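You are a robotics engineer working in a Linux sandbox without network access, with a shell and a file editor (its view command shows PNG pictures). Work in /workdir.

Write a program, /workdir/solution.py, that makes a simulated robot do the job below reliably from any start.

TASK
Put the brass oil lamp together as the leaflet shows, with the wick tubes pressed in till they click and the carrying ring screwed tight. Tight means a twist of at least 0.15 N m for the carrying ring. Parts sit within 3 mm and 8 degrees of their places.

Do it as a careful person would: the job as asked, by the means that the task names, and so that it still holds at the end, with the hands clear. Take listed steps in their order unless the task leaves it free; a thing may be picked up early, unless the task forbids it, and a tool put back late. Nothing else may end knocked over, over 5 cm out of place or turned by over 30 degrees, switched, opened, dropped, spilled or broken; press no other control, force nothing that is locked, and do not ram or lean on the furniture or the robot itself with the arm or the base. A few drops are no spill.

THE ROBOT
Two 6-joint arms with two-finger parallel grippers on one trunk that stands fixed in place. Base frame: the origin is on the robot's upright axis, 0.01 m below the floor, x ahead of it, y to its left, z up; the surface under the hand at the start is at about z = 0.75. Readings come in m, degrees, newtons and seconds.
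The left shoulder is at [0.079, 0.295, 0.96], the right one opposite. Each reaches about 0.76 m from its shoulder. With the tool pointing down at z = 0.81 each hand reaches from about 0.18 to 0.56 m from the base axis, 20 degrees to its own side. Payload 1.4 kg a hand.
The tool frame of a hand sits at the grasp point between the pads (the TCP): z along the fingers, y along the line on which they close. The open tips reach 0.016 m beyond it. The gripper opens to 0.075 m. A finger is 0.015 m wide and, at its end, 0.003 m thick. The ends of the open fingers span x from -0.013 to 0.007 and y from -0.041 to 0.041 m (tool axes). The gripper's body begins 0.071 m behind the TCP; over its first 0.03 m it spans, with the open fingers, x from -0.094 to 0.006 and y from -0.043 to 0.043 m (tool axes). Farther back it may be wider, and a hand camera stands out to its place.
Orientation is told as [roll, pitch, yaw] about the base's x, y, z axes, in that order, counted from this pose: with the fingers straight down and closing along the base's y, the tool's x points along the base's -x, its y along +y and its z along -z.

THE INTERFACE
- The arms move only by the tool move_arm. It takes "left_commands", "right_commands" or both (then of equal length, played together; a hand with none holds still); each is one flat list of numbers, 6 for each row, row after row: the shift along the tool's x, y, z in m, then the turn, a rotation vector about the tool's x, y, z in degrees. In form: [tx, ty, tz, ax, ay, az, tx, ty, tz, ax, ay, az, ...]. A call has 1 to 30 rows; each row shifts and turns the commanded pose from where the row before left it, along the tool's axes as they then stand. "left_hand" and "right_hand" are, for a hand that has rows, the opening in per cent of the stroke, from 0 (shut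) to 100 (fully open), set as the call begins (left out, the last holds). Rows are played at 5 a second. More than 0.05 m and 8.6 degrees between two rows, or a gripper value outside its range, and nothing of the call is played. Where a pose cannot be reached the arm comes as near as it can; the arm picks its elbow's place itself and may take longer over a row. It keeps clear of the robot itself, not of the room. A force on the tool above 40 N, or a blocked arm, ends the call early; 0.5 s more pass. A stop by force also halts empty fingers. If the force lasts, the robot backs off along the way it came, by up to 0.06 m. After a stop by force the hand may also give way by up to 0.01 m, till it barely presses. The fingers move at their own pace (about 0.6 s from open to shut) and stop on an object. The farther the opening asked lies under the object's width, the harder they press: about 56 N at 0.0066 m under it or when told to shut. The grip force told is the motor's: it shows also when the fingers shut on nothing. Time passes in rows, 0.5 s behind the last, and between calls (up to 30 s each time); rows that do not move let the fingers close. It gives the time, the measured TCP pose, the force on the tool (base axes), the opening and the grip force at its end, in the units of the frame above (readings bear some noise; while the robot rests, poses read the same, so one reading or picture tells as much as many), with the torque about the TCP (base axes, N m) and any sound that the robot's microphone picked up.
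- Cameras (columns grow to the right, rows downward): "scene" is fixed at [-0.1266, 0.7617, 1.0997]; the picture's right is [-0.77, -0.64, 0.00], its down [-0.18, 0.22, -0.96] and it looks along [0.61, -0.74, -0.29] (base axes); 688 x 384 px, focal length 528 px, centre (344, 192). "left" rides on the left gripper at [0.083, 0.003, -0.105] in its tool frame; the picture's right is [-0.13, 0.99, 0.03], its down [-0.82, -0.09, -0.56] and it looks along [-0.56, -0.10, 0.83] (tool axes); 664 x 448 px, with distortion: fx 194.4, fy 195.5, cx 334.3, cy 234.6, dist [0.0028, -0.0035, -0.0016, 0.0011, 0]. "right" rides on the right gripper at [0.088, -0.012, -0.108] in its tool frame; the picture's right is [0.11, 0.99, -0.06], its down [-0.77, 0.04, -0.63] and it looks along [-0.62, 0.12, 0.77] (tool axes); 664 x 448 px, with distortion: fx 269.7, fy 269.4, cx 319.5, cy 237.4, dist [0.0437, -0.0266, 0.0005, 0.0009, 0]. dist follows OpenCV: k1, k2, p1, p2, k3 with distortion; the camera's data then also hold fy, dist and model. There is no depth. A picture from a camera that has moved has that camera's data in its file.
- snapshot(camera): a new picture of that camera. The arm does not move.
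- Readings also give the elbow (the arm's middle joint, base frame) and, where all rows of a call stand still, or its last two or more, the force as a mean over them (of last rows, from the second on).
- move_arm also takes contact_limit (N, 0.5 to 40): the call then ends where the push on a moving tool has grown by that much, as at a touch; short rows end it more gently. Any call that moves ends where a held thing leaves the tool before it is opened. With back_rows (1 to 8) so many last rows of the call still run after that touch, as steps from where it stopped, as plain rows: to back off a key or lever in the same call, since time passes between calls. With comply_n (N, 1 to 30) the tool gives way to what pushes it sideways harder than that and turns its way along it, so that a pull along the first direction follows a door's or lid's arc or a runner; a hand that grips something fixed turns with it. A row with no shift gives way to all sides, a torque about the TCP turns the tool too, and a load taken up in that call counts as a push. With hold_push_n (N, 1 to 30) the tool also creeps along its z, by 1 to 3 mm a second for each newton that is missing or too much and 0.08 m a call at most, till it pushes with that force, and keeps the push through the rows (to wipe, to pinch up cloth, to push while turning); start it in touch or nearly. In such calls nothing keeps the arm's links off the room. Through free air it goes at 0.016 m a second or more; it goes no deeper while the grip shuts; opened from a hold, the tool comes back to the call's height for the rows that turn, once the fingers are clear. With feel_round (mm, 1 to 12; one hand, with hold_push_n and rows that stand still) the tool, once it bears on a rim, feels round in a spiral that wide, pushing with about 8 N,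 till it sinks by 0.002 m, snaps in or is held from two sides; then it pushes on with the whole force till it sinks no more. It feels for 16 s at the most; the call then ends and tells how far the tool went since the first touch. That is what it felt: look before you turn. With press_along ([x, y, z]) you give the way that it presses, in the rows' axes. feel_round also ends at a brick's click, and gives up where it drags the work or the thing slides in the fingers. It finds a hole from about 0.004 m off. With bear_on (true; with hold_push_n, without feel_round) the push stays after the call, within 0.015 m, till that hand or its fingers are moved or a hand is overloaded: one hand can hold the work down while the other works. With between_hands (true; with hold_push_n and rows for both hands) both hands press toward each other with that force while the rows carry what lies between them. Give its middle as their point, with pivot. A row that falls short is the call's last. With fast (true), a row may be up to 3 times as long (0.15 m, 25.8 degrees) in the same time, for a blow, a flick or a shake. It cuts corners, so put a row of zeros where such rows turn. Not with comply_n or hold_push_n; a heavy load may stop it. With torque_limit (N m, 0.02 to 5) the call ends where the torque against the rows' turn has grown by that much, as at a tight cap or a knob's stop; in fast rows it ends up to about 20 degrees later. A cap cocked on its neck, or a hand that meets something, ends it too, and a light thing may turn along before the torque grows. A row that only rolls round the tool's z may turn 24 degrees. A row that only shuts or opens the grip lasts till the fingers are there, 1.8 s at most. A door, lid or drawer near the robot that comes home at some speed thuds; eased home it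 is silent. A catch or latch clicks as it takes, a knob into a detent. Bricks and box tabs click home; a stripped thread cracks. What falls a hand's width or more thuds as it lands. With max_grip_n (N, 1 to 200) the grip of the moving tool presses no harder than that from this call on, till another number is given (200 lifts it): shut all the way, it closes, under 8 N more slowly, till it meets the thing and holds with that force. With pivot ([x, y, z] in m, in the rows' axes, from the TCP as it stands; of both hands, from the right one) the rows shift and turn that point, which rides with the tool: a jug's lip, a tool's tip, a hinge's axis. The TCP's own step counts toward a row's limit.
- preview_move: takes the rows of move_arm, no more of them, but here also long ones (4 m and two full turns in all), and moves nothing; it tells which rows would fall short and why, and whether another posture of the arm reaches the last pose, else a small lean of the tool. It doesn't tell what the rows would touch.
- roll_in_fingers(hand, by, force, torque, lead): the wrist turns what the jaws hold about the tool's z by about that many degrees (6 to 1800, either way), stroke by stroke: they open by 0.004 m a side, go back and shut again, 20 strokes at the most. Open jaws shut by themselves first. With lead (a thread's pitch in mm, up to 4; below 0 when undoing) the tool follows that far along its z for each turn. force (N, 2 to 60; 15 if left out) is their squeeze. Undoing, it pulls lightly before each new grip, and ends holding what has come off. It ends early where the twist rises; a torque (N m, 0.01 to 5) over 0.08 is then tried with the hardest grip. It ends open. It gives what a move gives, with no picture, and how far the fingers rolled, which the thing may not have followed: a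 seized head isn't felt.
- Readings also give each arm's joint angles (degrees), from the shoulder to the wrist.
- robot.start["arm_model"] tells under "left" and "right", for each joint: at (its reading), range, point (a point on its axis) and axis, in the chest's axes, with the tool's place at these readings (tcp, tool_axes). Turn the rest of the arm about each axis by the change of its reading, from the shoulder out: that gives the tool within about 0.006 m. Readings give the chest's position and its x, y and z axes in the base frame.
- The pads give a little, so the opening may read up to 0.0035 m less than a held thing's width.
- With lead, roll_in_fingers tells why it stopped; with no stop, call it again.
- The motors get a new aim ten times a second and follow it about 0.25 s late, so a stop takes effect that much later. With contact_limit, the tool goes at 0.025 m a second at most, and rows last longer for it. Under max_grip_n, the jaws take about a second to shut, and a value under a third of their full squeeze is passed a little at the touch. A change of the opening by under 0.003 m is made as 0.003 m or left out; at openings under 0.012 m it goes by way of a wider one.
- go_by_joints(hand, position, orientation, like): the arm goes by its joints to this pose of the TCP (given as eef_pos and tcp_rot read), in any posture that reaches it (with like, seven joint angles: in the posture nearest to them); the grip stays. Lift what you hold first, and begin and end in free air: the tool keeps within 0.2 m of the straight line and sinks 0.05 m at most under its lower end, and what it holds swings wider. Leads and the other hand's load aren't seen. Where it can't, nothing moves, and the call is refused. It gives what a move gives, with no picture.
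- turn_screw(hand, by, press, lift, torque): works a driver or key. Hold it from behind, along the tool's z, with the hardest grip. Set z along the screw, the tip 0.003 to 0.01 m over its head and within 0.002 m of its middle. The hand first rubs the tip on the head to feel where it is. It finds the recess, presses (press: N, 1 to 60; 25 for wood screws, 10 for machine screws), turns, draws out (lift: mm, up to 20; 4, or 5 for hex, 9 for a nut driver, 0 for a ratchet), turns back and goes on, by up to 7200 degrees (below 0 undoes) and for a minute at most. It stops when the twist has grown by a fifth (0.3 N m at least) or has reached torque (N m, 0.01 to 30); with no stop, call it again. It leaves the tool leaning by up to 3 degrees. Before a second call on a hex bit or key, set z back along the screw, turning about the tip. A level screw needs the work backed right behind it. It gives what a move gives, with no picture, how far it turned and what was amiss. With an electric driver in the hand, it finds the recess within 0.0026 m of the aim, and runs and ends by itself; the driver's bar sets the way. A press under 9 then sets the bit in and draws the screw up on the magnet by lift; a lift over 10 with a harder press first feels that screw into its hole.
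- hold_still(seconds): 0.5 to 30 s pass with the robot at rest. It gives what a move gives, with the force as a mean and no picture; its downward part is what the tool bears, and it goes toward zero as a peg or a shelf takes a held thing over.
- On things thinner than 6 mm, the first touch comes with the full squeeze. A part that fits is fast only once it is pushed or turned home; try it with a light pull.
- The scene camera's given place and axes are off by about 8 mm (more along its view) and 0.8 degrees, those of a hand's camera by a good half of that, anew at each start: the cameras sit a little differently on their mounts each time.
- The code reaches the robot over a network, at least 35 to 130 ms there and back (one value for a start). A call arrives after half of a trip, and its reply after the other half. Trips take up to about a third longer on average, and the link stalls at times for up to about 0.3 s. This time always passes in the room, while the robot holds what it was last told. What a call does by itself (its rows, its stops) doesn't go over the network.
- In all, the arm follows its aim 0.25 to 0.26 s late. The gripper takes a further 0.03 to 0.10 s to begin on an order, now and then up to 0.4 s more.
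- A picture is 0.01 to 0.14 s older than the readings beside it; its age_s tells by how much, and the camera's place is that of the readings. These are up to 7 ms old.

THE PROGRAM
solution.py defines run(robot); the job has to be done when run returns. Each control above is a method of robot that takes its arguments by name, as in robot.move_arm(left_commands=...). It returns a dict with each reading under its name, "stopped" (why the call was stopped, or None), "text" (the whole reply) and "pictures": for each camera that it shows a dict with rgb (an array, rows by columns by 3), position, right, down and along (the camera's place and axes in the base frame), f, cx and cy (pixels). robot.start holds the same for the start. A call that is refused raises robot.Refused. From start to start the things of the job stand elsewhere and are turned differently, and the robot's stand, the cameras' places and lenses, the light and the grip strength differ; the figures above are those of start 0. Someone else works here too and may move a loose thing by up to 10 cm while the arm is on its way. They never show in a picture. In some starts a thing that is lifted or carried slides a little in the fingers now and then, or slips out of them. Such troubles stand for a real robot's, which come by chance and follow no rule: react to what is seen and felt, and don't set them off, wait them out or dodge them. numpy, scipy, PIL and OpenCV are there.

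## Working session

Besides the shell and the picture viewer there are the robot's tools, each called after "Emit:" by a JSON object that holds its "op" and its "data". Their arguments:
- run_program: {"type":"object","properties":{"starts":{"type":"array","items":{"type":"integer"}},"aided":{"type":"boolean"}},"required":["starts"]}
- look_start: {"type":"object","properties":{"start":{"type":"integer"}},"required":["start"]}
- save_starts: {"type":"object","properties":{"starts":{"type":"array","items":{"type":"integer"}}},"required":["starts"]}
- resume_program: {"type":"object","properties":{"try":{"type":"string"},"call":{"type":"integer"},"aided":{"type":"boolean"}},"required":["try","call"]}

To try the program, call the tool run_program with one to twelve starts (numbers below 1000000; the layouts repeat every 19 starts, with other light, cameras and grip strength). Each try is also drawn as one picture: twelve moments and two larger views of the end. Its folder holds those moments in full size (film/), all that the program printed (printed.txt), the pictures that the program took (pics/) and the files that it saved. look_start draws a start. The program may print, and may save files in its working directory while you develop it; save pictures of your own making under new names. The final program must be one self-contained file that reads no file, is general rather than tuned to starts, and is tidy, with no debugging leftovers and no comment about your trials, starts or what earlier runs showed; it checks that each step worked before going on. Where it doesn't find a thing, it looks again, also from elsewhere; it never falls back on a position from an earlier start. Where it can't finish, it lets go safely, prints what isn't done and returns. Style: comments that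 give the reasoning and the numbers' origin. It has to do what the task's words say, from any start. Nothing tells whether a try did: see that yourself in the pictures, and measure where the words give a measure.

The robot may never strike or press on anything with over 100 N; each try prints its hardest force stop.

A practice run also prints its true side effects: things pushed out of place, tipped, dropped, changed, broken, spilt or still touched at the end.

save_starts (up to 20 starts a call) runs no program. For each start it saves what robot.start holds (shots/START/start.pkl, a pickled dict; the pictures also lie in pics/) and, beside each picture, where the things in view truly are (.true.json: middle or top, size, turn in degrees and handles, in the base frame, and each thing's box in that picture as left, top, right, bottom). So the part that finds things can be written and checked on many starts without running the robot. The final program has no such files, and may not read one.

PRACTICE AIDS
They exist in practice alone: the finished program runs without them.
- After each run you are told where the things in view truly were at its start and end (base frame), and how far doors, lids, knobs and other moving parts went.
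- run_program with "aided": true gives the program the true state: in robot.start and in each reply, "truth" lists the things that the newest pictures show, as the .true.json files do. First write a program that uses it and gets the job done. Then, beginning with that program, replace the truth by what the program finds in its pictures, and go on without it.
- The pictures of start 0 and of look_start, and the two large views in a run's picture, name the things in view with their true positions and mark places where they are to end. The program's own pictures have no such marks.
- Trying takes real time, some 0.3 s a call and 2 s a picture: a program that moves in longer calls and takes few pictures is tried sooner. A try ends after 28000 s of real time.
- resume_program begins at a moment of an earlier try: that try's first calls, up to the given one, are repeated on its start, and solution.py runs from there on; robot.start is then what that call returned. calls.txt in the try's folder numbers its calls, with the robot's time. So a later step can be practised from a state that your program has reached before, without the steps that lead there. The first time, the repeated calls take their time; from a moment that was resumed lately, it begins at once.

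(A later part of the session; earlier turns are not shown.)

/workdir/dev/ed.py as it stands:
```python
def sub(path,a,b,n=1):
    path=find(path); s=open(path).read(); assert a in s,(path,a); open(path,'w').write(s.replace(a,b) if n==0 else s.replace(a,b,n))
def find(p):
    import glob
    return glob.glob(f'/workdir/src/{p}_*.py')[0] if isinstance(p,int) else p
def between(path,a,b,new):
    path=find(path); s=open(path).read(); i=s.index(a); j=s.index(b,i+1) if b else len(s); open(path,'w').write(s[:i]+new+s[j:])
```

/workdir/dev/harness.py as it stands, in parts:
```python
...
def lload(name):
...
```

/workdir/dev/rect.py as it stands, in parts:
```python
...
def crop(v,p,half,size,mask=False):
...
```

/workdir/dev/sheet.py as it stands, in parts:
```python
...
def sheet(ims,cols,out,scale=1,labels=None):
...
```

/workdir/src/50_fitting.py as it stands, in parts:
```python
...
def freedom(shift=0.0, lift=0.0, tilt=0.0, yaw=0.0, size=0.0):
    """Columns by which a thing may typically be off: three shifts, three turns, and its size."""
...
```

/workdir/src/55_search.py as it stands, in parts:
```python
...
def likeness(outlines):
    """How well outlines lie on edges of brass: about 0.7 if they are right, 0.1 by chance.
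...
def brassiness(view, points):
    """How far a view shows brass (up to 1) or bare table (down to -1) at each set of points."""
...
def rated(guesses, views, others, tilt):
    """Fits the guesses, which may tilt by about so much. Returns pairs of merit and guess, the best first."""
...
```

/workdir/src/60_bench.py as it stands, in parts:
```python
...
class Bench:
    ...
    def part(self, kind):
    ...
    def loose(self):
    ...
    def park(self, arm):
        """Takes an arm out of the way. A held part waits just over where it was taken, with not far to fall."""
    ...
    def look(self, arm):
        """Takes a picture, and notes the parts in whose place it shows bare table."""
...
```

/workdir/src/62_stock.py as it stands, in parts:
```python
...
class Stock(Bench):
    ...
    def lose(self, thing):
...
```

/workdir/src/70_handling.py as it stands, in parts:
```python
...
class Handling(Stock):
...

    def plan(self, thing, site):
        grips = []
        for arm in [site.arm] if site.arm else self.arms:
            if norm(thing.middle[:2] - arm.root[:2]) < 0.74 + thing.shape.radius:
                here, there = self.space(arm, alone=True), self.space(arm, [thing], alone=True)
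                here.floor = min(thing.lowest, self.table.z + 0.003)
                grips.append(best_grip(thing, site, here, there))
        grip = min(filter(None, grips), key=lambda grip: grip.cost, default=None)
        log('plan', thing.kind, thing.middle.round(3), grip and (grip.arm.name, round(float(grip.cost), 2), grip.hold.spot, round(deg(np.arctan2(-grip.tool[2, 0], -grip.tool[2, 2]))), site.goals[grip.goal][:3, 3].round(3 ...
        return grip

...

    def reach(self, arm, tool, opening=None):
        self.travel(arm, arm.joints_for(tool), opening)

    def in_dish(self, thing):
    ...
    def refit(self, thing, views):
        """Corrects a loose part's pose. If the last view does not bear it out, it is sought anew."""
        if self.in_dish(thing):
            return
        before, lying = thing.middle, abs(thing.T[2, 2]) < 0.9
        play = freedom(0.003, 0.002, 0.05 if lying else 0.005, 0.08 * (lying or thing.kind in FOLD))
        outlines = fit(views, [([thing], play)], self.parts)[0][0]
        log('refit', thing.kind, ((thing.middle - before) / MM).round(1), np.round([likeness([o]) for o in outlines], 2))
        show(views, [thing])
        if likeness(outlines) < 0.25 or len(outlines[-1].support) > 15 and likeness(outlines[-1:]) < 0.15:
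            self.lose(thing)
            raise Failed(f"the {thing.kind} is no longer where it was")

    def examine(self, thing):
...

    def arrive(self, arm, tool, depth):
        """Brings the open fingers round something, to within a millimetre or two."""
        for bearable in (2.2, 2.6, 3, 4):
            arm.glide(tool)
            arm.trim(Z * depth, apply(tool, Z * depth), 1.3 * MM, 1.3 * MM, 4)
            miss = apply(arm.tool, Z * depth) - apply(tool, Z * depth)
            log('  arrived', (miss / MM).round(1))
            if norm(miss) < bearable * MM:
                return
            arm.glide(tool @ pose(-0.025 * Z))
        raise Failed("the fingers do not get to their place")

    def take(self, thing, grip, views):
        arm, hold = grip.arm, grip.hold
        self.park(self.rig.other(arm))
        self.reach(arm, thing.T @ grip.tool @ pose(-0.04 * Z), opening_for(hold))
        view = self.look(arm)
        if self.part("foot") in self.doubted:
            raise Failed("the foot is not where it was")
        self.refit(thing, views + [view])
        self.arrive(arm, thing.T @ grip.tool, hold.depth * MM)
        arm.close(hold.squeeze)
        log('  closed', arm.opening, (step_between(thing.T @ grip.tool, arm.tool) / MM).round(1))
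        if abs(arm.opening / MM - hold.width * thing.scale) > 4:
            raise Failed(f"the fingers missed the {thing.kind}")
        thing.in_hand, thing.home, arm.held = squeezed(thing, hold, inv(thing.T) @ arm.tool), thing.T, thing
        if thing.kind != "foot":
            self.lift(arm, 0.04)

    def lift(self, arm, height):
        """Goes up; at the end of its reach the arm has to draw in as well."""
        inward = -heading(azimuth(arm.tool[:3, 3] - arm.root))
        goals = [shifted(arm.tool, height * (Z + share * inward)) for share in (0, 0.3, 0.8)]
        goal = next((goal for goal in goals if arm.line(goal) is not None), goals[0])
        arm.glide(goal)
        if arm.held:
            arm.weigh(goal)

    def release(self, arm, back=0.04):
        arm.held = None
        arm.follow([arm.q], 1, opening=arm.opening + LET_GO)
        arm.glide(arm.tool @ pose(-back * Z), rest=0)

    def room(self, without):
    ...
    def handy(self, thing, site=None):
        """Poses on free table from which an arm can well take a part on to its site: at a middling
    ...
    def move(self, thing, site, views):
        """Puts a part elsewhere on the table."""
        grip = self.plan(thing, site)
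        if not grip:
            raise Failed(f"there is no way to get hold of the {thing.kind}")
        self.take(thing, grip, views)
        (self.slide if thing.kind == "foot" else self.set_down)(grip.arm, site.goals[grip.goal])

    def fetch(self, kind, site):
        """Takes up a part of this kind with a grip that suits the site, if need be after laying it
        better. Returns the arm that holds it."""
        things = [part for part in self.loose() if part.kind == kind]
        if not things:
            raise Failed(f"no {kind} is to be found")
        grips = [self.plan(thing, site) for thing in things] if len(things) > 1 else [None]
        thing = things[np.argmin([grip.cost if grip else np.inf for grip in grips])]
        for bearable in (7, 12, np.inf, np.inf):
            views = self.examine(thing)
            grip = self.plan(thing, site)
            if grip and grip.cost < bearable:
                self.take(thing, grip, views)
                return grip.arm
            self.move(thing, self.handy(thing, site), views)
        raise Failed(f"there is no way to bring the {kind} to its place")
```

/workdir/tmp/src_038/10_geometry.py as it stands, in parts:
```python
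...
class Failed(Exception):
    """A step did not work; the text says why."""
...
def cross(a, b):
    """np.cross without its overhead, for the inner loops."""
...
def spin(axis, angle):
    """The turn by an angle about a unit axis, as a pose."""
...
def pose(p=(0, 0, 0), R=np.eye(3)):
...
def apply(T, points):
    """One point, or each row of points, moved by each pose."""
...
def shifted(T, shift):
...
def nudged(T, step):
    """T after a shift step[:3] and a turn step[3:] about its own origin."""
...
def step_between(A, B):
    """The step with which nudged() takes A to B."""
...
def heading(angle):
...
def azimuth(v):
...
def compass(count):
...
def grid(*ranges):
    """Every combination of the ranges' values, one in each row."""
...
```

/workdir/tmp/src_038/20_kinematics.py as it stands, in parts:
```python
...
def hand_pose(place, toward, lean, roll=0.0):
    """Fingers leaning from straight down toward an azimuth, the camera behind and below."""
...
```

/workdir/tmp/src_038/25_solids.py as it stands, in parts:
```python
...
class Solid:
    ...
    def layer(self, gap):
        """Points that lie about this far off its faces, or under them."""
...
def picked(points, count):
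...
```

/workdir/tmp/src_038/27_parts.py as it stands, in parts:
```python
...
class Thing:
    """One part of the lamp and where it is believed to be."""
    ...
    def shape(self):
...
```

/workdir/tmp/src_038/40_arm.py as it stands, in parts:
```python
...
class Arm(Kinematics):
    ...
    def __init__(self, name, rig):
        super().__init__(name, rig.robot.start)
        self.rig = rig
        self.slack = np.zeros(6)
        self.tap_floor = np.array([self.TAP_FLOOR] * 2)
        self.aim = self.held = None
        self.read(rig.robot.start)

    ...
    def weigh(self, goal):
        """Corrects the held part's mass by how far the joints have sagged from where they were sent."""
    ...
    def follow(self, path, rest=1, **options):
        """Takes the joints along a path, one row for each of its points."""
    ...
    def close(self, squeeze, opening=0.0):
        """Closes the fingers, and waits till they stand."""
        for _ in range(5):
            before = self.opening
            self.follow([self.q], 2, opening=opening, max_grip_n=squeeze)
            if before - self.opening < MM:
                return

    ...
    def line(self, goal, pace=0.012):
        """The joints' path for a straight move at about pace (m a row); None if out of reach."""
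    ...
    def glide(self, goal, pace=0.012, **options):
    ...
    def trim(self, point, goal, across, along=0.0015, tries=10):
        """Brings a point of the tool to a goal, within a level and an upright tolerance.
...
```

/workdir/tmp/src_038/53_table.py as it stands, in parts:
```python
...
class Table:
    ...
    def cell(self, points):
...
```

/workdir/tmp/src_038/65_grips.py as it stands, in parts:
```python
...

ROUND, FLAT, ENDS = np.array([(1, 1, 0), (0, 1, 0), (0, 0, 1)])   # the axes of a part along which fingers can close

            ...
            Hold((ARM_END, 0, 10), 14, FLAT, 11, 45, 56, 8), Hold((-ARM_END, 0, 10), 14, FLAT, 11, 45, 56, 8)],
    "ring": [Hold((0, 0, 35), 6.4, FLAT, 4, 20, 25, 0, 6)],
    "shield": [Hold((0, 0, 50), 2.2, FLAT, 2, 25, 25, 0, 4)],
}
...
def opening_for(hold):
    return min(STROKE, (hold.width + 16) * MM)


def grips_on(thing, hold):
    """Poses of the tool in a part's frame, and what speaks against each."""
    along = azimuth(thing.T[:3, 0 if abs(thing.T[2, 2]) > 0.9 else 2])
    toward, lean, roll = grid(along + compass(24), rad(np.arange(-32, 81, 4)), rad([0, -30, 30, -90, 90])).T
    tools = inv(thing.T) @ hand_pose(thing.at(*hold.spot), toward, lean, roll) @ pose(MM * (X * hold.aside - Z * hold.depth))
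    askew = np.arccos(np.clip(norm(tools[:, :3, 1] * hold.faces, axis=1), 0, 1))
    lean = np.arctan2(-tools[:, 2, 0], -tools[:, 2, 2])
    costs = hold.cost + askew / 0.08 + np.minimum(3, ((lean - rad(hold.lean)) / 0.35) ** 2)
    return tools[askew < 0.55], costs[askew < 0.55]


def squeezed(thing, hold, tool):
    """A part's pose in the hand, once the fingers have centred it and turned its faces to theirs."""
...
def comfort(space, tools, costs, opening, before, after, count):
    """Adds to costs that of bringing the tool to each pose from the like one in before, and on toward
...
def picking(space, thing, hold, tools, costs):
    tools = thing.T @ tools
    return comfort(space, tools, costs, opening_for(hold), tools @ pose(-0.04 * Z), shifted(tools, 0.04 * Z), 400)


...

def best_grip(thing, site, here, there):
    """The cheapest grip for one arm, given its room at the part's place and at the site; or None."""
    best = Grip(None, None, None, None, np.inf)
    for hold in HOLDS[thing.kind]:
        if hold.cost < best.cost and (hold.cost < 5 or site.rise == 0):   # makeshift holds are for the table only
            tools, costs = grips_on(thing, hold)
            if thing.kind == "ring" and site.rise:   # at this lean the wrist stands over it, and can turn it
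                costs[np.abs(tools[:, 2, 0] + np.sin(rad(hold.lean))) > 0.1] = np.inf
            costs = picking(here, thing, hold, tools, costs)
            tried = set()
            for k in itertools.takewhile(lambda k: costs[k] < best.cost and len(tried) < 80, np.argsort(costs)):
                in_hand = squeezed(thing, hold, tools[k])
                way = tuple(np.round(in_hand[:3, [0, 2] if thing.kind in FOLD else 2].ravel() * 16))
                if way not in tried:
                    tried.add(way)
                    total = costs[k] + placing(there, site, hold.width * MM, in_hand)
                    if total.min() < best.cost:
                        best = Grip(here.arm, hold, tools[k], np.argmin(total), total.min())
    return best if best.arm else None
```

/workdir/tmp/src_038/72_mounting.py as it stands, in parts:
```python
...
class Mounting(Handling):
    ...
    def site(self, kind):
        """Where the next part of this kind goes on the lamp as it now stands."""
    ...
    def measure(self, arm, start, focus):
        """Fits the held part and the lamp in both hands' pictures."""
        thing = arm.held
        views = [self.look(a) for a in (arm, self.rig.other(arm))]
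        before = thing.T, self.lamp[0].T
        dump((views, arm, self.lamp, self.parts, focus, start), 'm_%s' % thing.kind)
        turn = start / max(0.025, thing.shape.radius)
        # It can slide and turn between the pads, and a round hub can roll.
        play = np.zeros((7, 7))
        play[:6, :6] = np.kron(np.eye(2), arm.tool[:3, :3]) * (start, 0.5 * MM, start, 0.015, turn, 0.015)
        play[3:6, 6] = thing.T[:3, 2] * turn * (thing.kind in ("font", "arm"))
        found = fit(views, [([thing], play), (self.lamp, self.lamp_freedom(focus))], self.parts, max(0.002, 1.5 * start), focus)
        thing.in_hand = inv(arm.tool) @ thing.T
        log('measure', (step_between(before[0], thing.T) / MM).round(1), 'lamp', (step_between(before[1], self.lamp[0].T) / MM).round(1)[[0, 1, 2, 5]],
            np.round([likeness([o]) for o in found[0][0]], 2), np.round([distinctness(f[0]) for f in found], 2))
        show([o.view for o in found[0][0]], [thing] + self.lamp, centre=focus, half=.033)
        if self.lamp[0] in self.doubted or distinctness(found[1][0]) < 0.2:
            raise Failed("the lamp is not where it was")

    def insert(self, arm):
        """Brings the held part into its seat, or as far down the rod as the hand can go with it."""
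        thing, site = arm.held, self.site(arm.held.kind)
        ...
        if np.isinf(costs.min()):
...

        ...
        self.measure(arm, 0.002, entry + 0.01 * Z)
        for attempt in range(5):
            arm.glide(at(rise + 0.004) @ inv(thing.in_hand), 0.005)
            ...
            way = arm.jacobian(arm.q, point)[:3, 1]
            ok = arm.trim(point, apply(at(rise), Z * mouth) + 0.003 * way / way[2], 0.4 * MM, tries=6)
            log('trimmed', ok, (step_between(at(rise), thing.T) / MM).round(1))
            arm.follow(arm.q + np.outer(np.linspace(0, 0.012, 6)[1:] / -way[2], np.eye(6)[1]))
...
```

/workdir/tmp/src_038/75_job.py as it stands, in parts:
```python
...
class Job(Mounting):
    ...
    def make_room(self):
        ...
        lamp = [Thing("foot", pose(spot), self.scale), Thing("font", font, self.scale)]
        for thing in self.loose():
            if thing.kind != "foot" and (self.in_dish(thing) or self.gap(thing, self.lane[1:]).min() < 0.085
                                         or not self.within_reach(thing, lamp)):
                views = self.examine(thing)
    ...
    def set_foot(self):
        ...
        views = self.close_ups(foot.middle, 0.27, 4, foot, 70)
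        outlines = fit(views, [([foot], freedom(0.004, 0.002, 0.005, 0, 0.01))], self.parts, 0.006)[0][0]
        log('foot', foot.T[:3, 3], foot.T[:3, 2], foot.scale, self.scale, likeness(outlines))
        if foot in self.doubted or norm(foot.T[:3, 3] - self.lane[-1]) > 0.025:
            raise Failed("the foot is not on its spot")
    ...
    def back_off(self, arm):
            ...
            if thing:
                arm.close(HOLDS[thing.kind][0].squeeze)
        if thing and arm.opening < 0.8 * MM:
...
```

View /workdir/tmp/s.png

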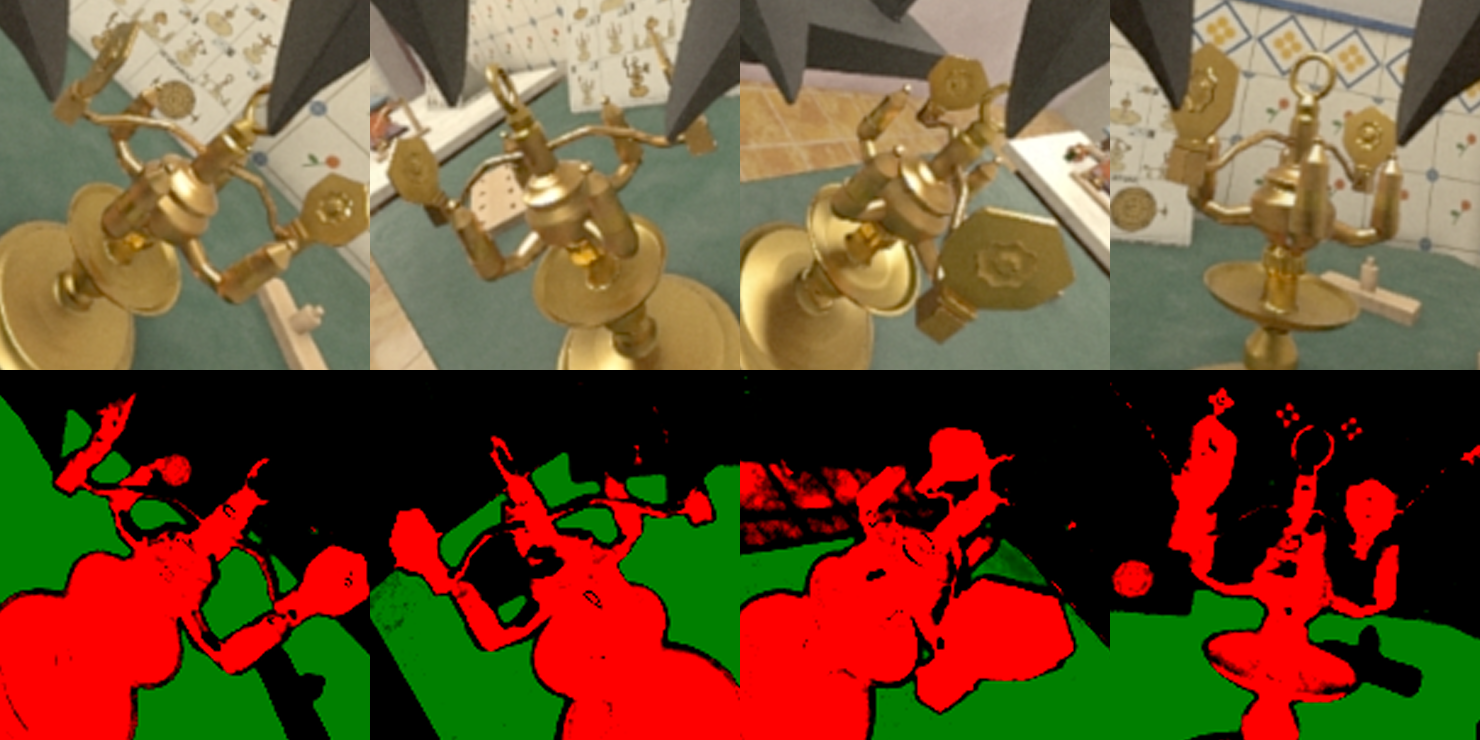

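```bash
cd /workdir/dev && cat > t_b.py <<'E'
from rect import *
ims=[];L=[]
for run in '037_start0 037_start3 037_start5 038_start4 038_start6 038_start8 038_start18'.split():
  for f in sorted(glob.glob(f'/workdir/runs/{run}/d_*_m_shield.pkl')):
    views,arm,lamp,parts,focus,start=lload(f)
    if start<.002: continue
    t=arm.held; pts=np.array([t.at(0,0,z) for z in range(2,11)])
    L.append('%s %s %.2f'%(run[9:],f.split('_')[2],brassiness(views[0],pts)))
    ims.append(crop(views[0],t.at(0,0,20),.06,210))
sheet(ims,7,'/workdir/tmp/s.png',1,L)
E
python t_b.py; grep -E -A8 "plan shield" ../runs/038_start18/log.txt | grep -vE "guesses|densest|seated" | sed -n 1,26p | cut -c1-150
```

```text
1082 1802s plan shield [ 0.402 -0.369  0.791] ('right', 0.18, (0, 0, 50), 24, array([ 0.377, -0.252,  0.898]))
1082 1802s plan shield [ 0.449 -0.335  0.791] ('right', 2.12, (0, 0, 50), 0, array([ 0.377, -0.252,  0.898]))
1088 1815s refit shield [-0.3 -1.1 -0.2] [0.55 0.58]
1088 1815s plan shield [ 0.402 -0.37   0.791] ('right', 0.09, (0, 0, 50), 24, array([ 0.377, -0.252,  0.898]))
1091 1822s refit shield [0.2 0.6 0.6] [0.54 0.56 0.45]
1093 1826s   arrived [ 0.  -1.   0.5]
1095 1828s   closed 0.0019 [-0.1 -1.7  0.6 10.3  0.5 -5.1]
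1098 1834s mass 0.05844636293052194
1103 1841s measure [-1.9 -0.2  0.9 -2.9 10.6 -0.6] lamp [  1.   -1.   -0.2 -10.3] [0.64 0.61] [0.7 0.7]
1106 1844s measure [ 0.2  0.   0.1  3.6 -0.5 -1.2] lamp [-0.3  0.1 -0.1  1.9] [0.6  0.64] [0.71 0.67]
1109 1848s trimmed True [ 0.3  0.3  2.6  6.1  8.1 -1. ]
1110 1850s entered [ 0.2 -0.3 -8.9 -2.1 40.2 -2.1] [-0.6  0.1  0.2]
--
1125 1871s plan shield [ 0.446 -0.335  0.79 ] ('right', 3.97, (0, 0, 50), 21, array([ 0.33 , -0.076,  0.899]))
1128 1877s refit shield [ 0.1 -0.3  0.1] [0.61 0.6  0.5 ]
1133 1884s   arrived [-0.  15.8 22.4]
1139 1892s   arrived [-0.4 15.4 21.2]
1145 1900s   arrived [-0.3  0.3  0.6]
1147 1902s   closed 0.0019 [  5.2   1.5   3.7   3.5  27.5 -14.5]
1150 1910s     move_arm {'heard': 'thud'}
1150 1910s mass 0.06903790778307356
1155 1916s measure [  0.7   0.2   6.2 -10.7  11.2   5. ] lamp [-0.9  1.7 -0.9 -3.9] [0.62 0.5 ] [0.62 0.55]
--
1269 2081s plan shield [ 0.505 -0.305  0.75 ] None
1269 2081s plan shield [ 0.505 -0.305  0.75 ] None
1269 2081s SETBACK there is no way to get hold of the shield
```

View /workdir/tmp/s.png

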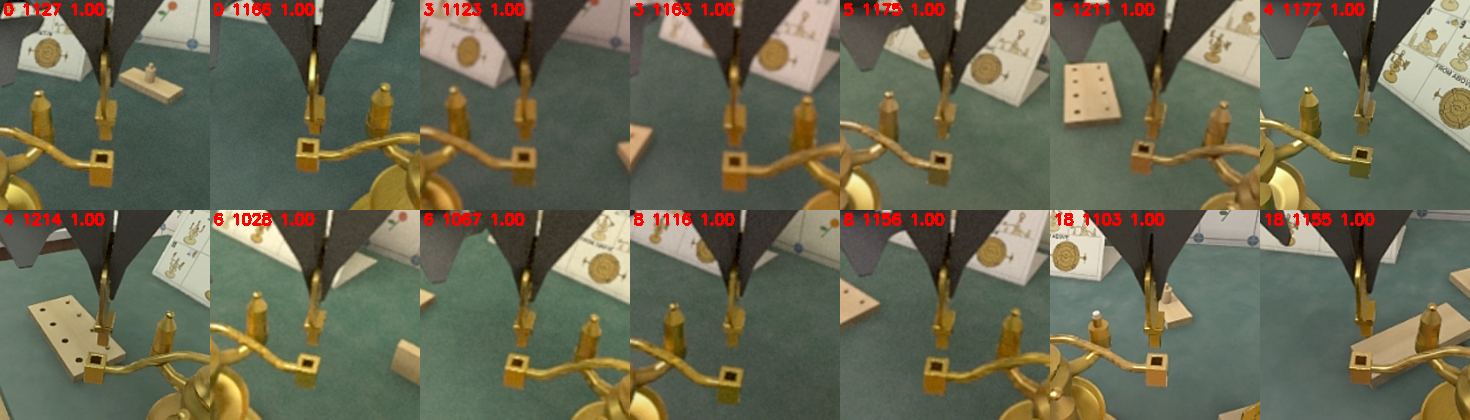

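```bash
cd /workdir/dev && python - <<'E'
from ed import *
# ---- grips
sub(65,'''ROUND, FLAT, ENDS = np.array([(1, 1, 0), (0, 1, 0), (0, 0, 1)])   # the axes of a part along which fingers can close''',
'''ROUND, SIDES, FLAT, ENDS = X + Y, X, Y, Z   # the axes of a part along which fingers can close''')
sub(65,'''    "ring": [Hold((0, 0, 35), 6.4, FLAT, 4, 20, 25, 0, 6)],
    "shield": [Hold((0, 0, 50), 2.2, FLAT, 2, 25, 25, 0, 4)],''','''    "ring": [Hold((0, 0, 35), 6.4, FLAT, 4, 20, 25, 0, 6), Hold((0, 0, 9), 18, ROUND, 12, 45, 30, 5),
             Hold((0, 0, 35), 37.4, SIDES, 14, 45, 30, 8)],
    "shield": [Hold((0, 0, 50), 2.2, FLAT, 2, 25, 25, 0, 4), Hold((0, 0, 15), 18, SIDES, 13.5, 76, 40, 4.5, 5)],''')
sub(65,'''    return min(STROKE, (hold.width + 16) * MM)''','''    return float(np.clip((hold.width + 16) * MM, 0.028, STROKE))''')
sub(65,'''def grips_on(thing, hold):
    """Poses of the tool in a part's frame, and what speaks against each."""
    along = azimuth(thing.T[:3, 0 if abs(thing.T[2, 2]) > 0.9 else 2])
    toward, lean, roll = grid(along + compass(24), rad(np.arange(-32, 81, 4)), rad([0, -30, 30, -90, 90])).T
''','''def grips_on(thing, hold, fine=False):
    """Poses of the tool in a part's frame, and what speaks against each."""
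    along = azimuth(thing.T[:3, 0 if abs(thing.T[2, 2]) > 0.9 else 2])
    rolls = [0, -30, 30, -90, 90] + [-10, 10, -20, 20, -55, 55] * fine
    toward, lean, roll = grid(along + compass(24 + 24 * fine), rad(np.arange(-32, 81, 4 - 2.5 * fine)), rad(rolls)).T
''')
sub(65,'def best_grip(thing, site, here, there):','def best_grip(thing, site, here, there, fine):')
sub(65,'''            tools, costs = grips_on(thing, hold)
''','''            tools, costs = grips_on(thing, hold, fine)
''')
sub(65,"shifted(tools, 0.04 * Z), 400)","shifted(tools, 0.04 * Z),\n                   400 + len(tools) // 10)")
# ---- handling
between(70,'    def plan(','    def reach(','''    def space_at(self, arm, thing, **changes):
        """An arm's room for taking a part."""
        space = self.space(arm, alone=True, **changes)
        space.floor = min(thing.lowest, self.table.z + 0.003)
        return space

    def plan(self, thing, site, fine=False):
        grips = [best_grip(thing, site, self.space_at(arm, thing), self.space(arm, [thing], alone=True), fine)
                 for arm in ([site.arm] if site.arm else self.arms)
                 if norm(thing.middle[:2] - arm.root[:2]) < 0.74 + thing.shape.radius]
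        grip = min(filter(None, grips), key=lambda grip: grip.cost, default=None)
        log('plan', thing.kind, thing.middle.round(3), round(deg(np.arccos(.99999 * thing.T[2, 2]))), grip and (grip.arm.name, round(float(grip.cost), 2), grip.hold.spot, round(deg(np.arctan2(-grip.tool[2, 0], -grip.tool[2, 2]))), site.goals[grip.goal][:3, 3].round(3), round(deg(np.arccos(.99999 * site.goals[grip.goal][2, 2])))))
        return grip

    def within_reach(self, thing, bearable, **changes):
        """Whether a hand could take a part at a bearable cost if the table were changed so."""
        return any(picking(self.space_at(arm, thing, **changes), thing, hold, *grips_on(thing, hold)).min(initial=99) < bearable
                   for hold in HOLDS[thing.kind] if hold.cost < bearable for arm in self.arms)

''')
sub(70,'''        before, lying = thing.middle, abs(thing.T[2, 2]) < 0.9
''','''        before = thing.middle   #dev
        lying = abs(thing.T[2, 2]) < 0.997
''')
between(70,'    def arrive(','    def release(','''    def arrive(self, arm, tool, depth):
        """Brings the open fingers round something, to within a millimetre or two."""
        aside = apply(inv(tool), arm.tool[:3, 3])
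        if norm(aside[1]) > 0.003:   # in line first, lest a finger land on it
            arm.glide(tool @ pose(aside * (1, 0, 1)))
        for bearable in (2.2, 2.6, 3, 4):
            arm.glide(tool)
            if norm(arm.tool[:3, 3] - tool[:3, 3]) > 0.012:
                break
            arm.trim(Z * depth, apply(tool, Z * depth), 1.3 * MM, 1.3 * MM, 4)
            miss = apply(arm.tool, Z * depth) - apply(tool, Z * depth)
            log('  arrived', (miss / MM).round(1), (aside / MM).round(1))
            if norm(miss) < bearable * MM:
                return
            arm.glide(tool @ pose(-0.025 * Z))
        raise Failed("the fingers do not get to their place")

    def take(self, thing, grip, views):
        arm, hold = grip.arm, grip.hold
        self.park(self.rig.other(arm))
        self.reach(arm, thing.T @ grip.tool @ pose(-0.04 * Z), opening_for(hold))
        view = self.look(arm)
        if self.part("foot") in self.doubted:
            raise Failed("the foot is not where it was")
        self.refit(thing, views + [view])
        self.arrive(arm, thing.T @ grip.tool, hold.depth * MM)
        arm.close(hold.squeeze)
        log('  closed', arm.opening, (step_between(thing.T @ grip.tool, arm.tool) / MM).round(1))
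        if abs(arm.opening / MM - hold.width * thing.scale) > min(4, 0.7 * hold.width):
            if thing.kind != "foot":
                self.lose(thing)
            raise Failed(f"the fingers missed the {thing.kind}")
        thing.in_hand, thing.home, arm.held = squeezed(thing, hold, inv(thing.T) @ arm.tool), thing.T, thing
        if thing.kind == "shield" and thing.T[2, 2] > 0.95:
            self.draw_out(arm, thing)
        if thing.kind != "foot":
            self.lift(arm, thing.home[2, 3] + 0.04 - thing.T[2, 3])

    def draw_out(self, arm, shield):
        """Draws a shield just out of its rack. The rack is light and may bind on the tang, which
        then does not show; it is put down again, and the fingers ease off for a moment."""
        start = arm.tool
        for _ in range(4):
            arm.glide(shifted(start, 0.02 * Z))
            tang = brassiness(self.look(arm), [shield.at(0, 0, z) for z in range(-2, 4)])
            log('  tang', tang)
            if tang > 0.35:
                return
            arm.glide(start)
            arm.follow([arm.q], 2, opening=0.012)
            arm.close(arm.squeeze)
            start = arm.tool
            shield.in_hand = inv(start) @ shield.home
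        raise Failed("the shield sticks in its rack")

    def lift(self, arm, height):
        """Goes up; at the end of its reach the arm has to draw in as well, and high up to lean."""
        inward = -heading(azimuth(arm.tool[:3, 3] - arm.root))
        goals = [nudged(arm.tool, height * np.r_[Z + share * inward, lean * np.cross(Z, inward)])
                 for share, lean in ((0, 0), (0.3, 0), (0.8, 0), (0, 3), (0, 6))]
        goal = next((goal for goal in goals if arm.line(goal) is not None), goals[0])
        arm.glide(goal)
        if arm.held:
            arm.weigh(goal)

''')
sub(70,'''        arm.glide(arm.tool @ pose(-back * Z), rest=0)
''','''        goals = [arm.tool @ pose(-back * Z) @ spin(Y, lean) for lean in (0, -0.1, 0.1, -0.25, 0.25)]
        arm.glide(next((goal for goal in goals if arm.line(goal) is not None), goals[0]), rest=0)
''')
sub(40,'''        for _ in range(5):
            before = self.opening''','''        self.squeeze = squeeze
        for _ in range(5):
            before = self.opening''')
sub(40,'self.aim = self.held = None','self.aim = self.held = self.squeeze = None')
sub(75,'arm.close(HOLDS[thing.kind][0].squeeze)','arm.close(arm.squeeze)')
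sub(70,'''        grip = self.plan(thing, site)
        if not grip:
            raise Failed(f"there is no way to get hold of the {thing.kind}")
''','''        grip = self.plan(thing, site) or self.plan(thing, site, fine=True)
        if not grip:
            self.unblock(thing)
            raise Failed(f"there is no way to get hold of the {thing.kind}")
''')
sub(70,'''    def fetch(''','''    def unblock(self, thing):
        """Moves a neighbour that bars the way to a part; else pushes the part itself, and seeks it anew."""
        others = [part for part in self.loose() if part is not thing and part.kind != "foot"]
        for other in sorted(others, key=lambda part: norm(part.middle - thing.middle))[:4]:
            if self.within_reach(thing, 15, without=[other]) and self.within_reach(other, 7) and not self.within_reach(thing, 15):
                views = self.examine(other)
                return self.move(other, self.handy(other), views)
        if thing.kind != "foot":
            with contextlib.suppress(Failed):
                self.nudge(thing)
            self.lose(thing)

    def nudge(self, thing):
        """Pushes a part some way toward free table with the closed fingertips."""
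        way, tips = 0.035, 0.014 * Z
        toward, lean, push = grid(compass(16), rad([0, 20, 40]), compass(16) + np.random.rand()).T
        surface, push = thing.surface, heading(push)
        middle = surface[np.argmin(norm(surface - thing.middle, axis=1))] if thing.kind == "arm" else thing.middle
        middle = np.r_[middle[:2], max(middle[2] - 0.002, self.table.z + 0.005)]
        behind = (middle - surface) @ push.T * (np.abs((surface - middle) @ cross(push, Z).T) < 0.012)
        tools = hand_pose(middle - push * (behind.max(0)[:, None] + 0.012), toward, lean) @ pose(-tips)
        room = self.room([thing])[self.table.cell(picked(surface, 40) + way * push[:, None])]
        costs = 3 * norm(middle + way * push - (0.4, 0, middle[2]), axis=1) - 20 * np.minimum(room, 0.03).mean(1)
        ends = shifted(tools, (way + 0.008) * push)
        totals = []
        for arm in self.arms:
            above = shifted(tools, 0.04 * Z)
            total = comfort(self.space(arm, alone=True), tools, 10 * costs, 0.002, above, above, 400)
            totals.append(comfort(self.space(arm, [thing], alone=True), ends, total, 0.002, tools, shifted(ends, 0.04 * Z), 200))
        k, n = np.unravel_index(np.argmin(totals), np.shape(totals))
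        log('nudge', np.min(totals), push[n], deg(lean[n]))
        if np.isfinite(totals[k][n]):
            self.park(self.arms[1 - k])
            self.reach(self.arms[k], shifted(tools[n], 0.04 * Z), 0.002)
            for tool in (tools[n], ends[n], shifted(ends[n], 0.04 * Z - 0.01 * push[n])):
                self.arms[k].glide(tool, 0.006)

    def fetch(''')
sub(75,"not self.within_reach(thing, lamp)","not self.within_reach(thing, 7, extra=lamp)")
sub(75,'''        for thing in self.loose():
            if thing.kind != "foot" and''','''        for thing in sorted(self.loose(), key=lambda part: (not self.in_dish(part), part.middle[0])):
            if thing.kind != "foot" and''')
# ---- mounting
sub(72,'''        before = thing.T, self.lamp[0].T
''','''        before = thing.T, self.lamp[0].T   #dev
''')
sub(72,'''        thing.in_hand = inv(arm.tool) @ thing.T
        log('measure\'''','''        if likeness(found[0][0]) < 0.27:
            self.seek_in_hand(arm, views)
        thing.in_hand = inv(arm.tool) @ thing.T
        log('measure\'''')
sub(72,'''    def insert(self, arm):''','''    def seek_in_hand(self, arm, views):
        """Finds a held part that has slid or turned farther between the pads than a fit can follow."""
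        thing, steps = arm.held, grid(np.linspace(-0.012, 0.012, 9), [0], np.linspace(-0.012, 0.012, 9), np.linspace(-0.6, 0.6, 13))
        poses = arm.tool @ pose(steps[:, :3] + 0.01 * Z) @ spin(Y, steps[:, 3]) @ pose(-0.01 * Z) @ thing.in_hand
        merit = sum(brassiness(view, apply(poses @ inv(thing.T), thing.core))
                    - 0.5 * brassiness(view, apply(poses, picked(thing.shape.layer(6 * MM), 80))) for view in views)
        guesses = [Thing(thing.kind, T, thing.scale) for T in poses[np.argsort(merit)[-6:]]]
        others = [part for part in self.parts if part is not thing]
        old = likeness(fit(views, [([copy.copy(thing)], freedom(1e-4))], others)[0][0])
        for new, guess in rated(guesses, views, others, 0.1)[:1]:
            log('  sought in hand', round(old, 2), round(new, 2), (step_between(thing.T, guess.T) / MM).round())
            if new > old + 0.08:
                thing.T = guess.T

    def insert(self, arm):''')
sub(72,'for attempt in range(5):','for _ in range(7):')
sub(72,'ok = arm.trim(','arm.trim(')
sub(72,"log('trimmed', ok, ","log('trimmed', ")
# ---- job
sub(75,'''        outlines = fit(views, [([foot], freedom(0.004, 0.002, 0.005, 0, 0.01))], self.parts, 0.006)[0][0]
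        log('foot', foot.T[:3, 3], foot.T[:3, 2], foot.scale, self.scale, likeness(outlines))
''','''        fit(views, [([foot], freedom(0.004, 0.002, 0.005, 0, 0.01))], self.parts, 0.006)
        log('foot', foot.T[:3, 3], foot.T[:3, 2], foot.scale, self.scale)
''')
E
grep -B3 -A12 "^[0-9]* [0-9]*s foot " ../runs/038_start8/log.txt | grep -vE "guesses|densest" | head -24 | cut -c1-170;  grep -B7 -A3 "SETBACK\|RETRY" ../runs/038_start4/log.txt | cut -c1-170 | head -24; grep -h "^[0-9]* [0-9]*s measure" ../runs/03[78]*/log.txt | sed 's/.*\] \[\(.*\)\] \[.*/\1/' | awk '{printf "%.1f\n", ($1+$2)/2}' | sort | uniq -c | tr '\n' ' '
```

```text
191 355s   slid [ 14.  13.   1.   9. -14.  60.] [-0.8  4.4 -5.4]
192 357s   slid [  2.   2.   1.   9. -14.  65.] [-0.6  5.  -4.9]
200 370s trace [0.06  0.036 0.   ] 1.0891674258379593
209 383s foot [ 0.4638 -0.0339  0.7428] [-0.0001  0.      1.    ] 0.979 0.978 0.4956321296597335
209 383s SETBACK the foot is not on its spot
209 383s checkpoint setback1 rss 462 126 cpu 48 22:15
217 398s refit foot [ 0.5  0.  -0.2] [0.58 0.71]
217 398s spot [ 0.4    -0.06    0.7425] 0.5976929835430983 [0.495, 0.416]
223 414s refit foot [ 0.1 -0.1 -0.3] [0.71 0.53]
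223 414s plan foot [ 0.464 -0.034  0.843] ('left', 0.03, (0, 0, 105), 64, array([ 0.4  , -0.06 ,  0.743]))
228 425s refit foot [-0.3  0.  -0.7] [0.69 0.52 0.21]
232 431s   arrived [0.1 0.4 0.3]
234 433s   closed 0.0074 [  1.6   2.2   0.  -12.4  -7.3  -9. ]
235 437s   slid [ 14.   8.   2.  -7. -16.  57.] [ 4.1 -0.1 -9.5]
236 439s   slid [ 1.  3.  2. -1. -7. 61.] [ 3.7  0.9 -8.8]
252 465s foot [ 0.3996 -0.0551  0.7421] [0.0001 0.0008 1.    ] 0.983 0.978 0.5567823949857804
252 465s checkpoint 01 rss 462 116 cpu 59 22:16
260 481s refit baluster [ 0.1  0.3 -0.9] [0.31 0.58]
260 481s plan baluster [0.349 0.042 0.762] ('left', 0.4, (0, 0, 43), 60, array([ 0.4  , -0.055,  0.769]))
264 491s refit baluster [0. 0. 0.] [0.33 0.59 0.47]
268 497s   arrived [ 0.4 -0.1  1.1]
270 500s   closed 0.0257 [  0.5  -0.1   0.8 -20.  -13.8 -10.8]
273 507s mass 0.20990780031433368
278 511s measure [-0.9  0.3 -0.9 -5.4  2.3  0.3] lamp [-0.6  0.1 -0.9  0.6] [0.5  0.61] [0.78 0.59]
930 1479s mass 0.05617808627192571
935 1485s measure [ 1.  -0.5  0.   4.3  4.5 89.9] lamp [-0.3  0.3  0.5  1.1] [0.57 0.68] [0.69 0.55]
938 1487s measure [ 0.3  0.2  0.1  4.1 -1.4  5.4] lamp [-0.1  0.1  0.2 -0.3] [0.58 0.66] [0.69 0.58]
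939 1489s trimmed True [-0.3  0.6  2.3 17.2  2.2  3. ]
940 1491s entered [-0.5 -0.6 -2.3  5.  10.3  2.2] [-0.6 -0.1 -0.5]
942 1491s measure [-0.2  0.4 -0.1  3.7 -2.3  0.9] lamp [ 0.3 -0.  -0.1  0.1] [0.58 0.69] [0.71 0.58]
943 1492s     move_arm {'right hand out of reach, approached as far as the arm can': 'row 1 (row 1: the arm would meet the other arm; short by 0.004 m and 2.0 degrees)'}
943 1492s RETRY the right arm was stopped: out of reach
960 1516s    yaw font 0.0 171.6
960 1516s    seated baluster [1.   0.99 1.   1.  ] [0.3  0.23 0.57 0.23] 0.45 0.27 [-0.2  0.2 -1.1  0. ]
960 1516s    seated dish [0.99 0.99 0.83 0.99] [0.54 0.58 0.7  0.58] 0.64 0.5 [-0.8  0.7 -0.1 -0.6]
--
1120 1863s   regrip 0.0053 [ -1.1   1.1   0.3   3.9  -5.4 -35.5]
1121 1869s     move_arm {'stopped': 'stopped in row 24 (right hand): the torque grew by the amount asked; the commanded pose is now the measured one', 'stopped in row 24 
1121 1869s   stroke 88 0.0 -0.19 [ 1.7  1.3 -0.9]
1123 1871s   stroke -83 0.0 0.26 [-0.3 -2.7 -0.2]
1128 1882s   regrip 0.0053 [ -1.7   2.4   0.2   0.8 -10.9 -12.4]
1129 1883s   stroke 92 0.0 0.34 [3.1 2.2 1. ]
1130 1884s   stroke 89 0.0 0.36 [3.8 0.8 1.7]
1131 1885s SETBACK a straight move is out of the right arm's reach
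1131 1885s checkpoint setback1 rss 483 118 cpu 137 22:54
1146 1913s    yaw font 0.0 171.4
1146 1913s    yaw arm 0.0 126.4
      1 0.1      19 0.2      60 0.3     132 0.4     162 0.5     109 0.6      23 0.7       1 0.8 
```

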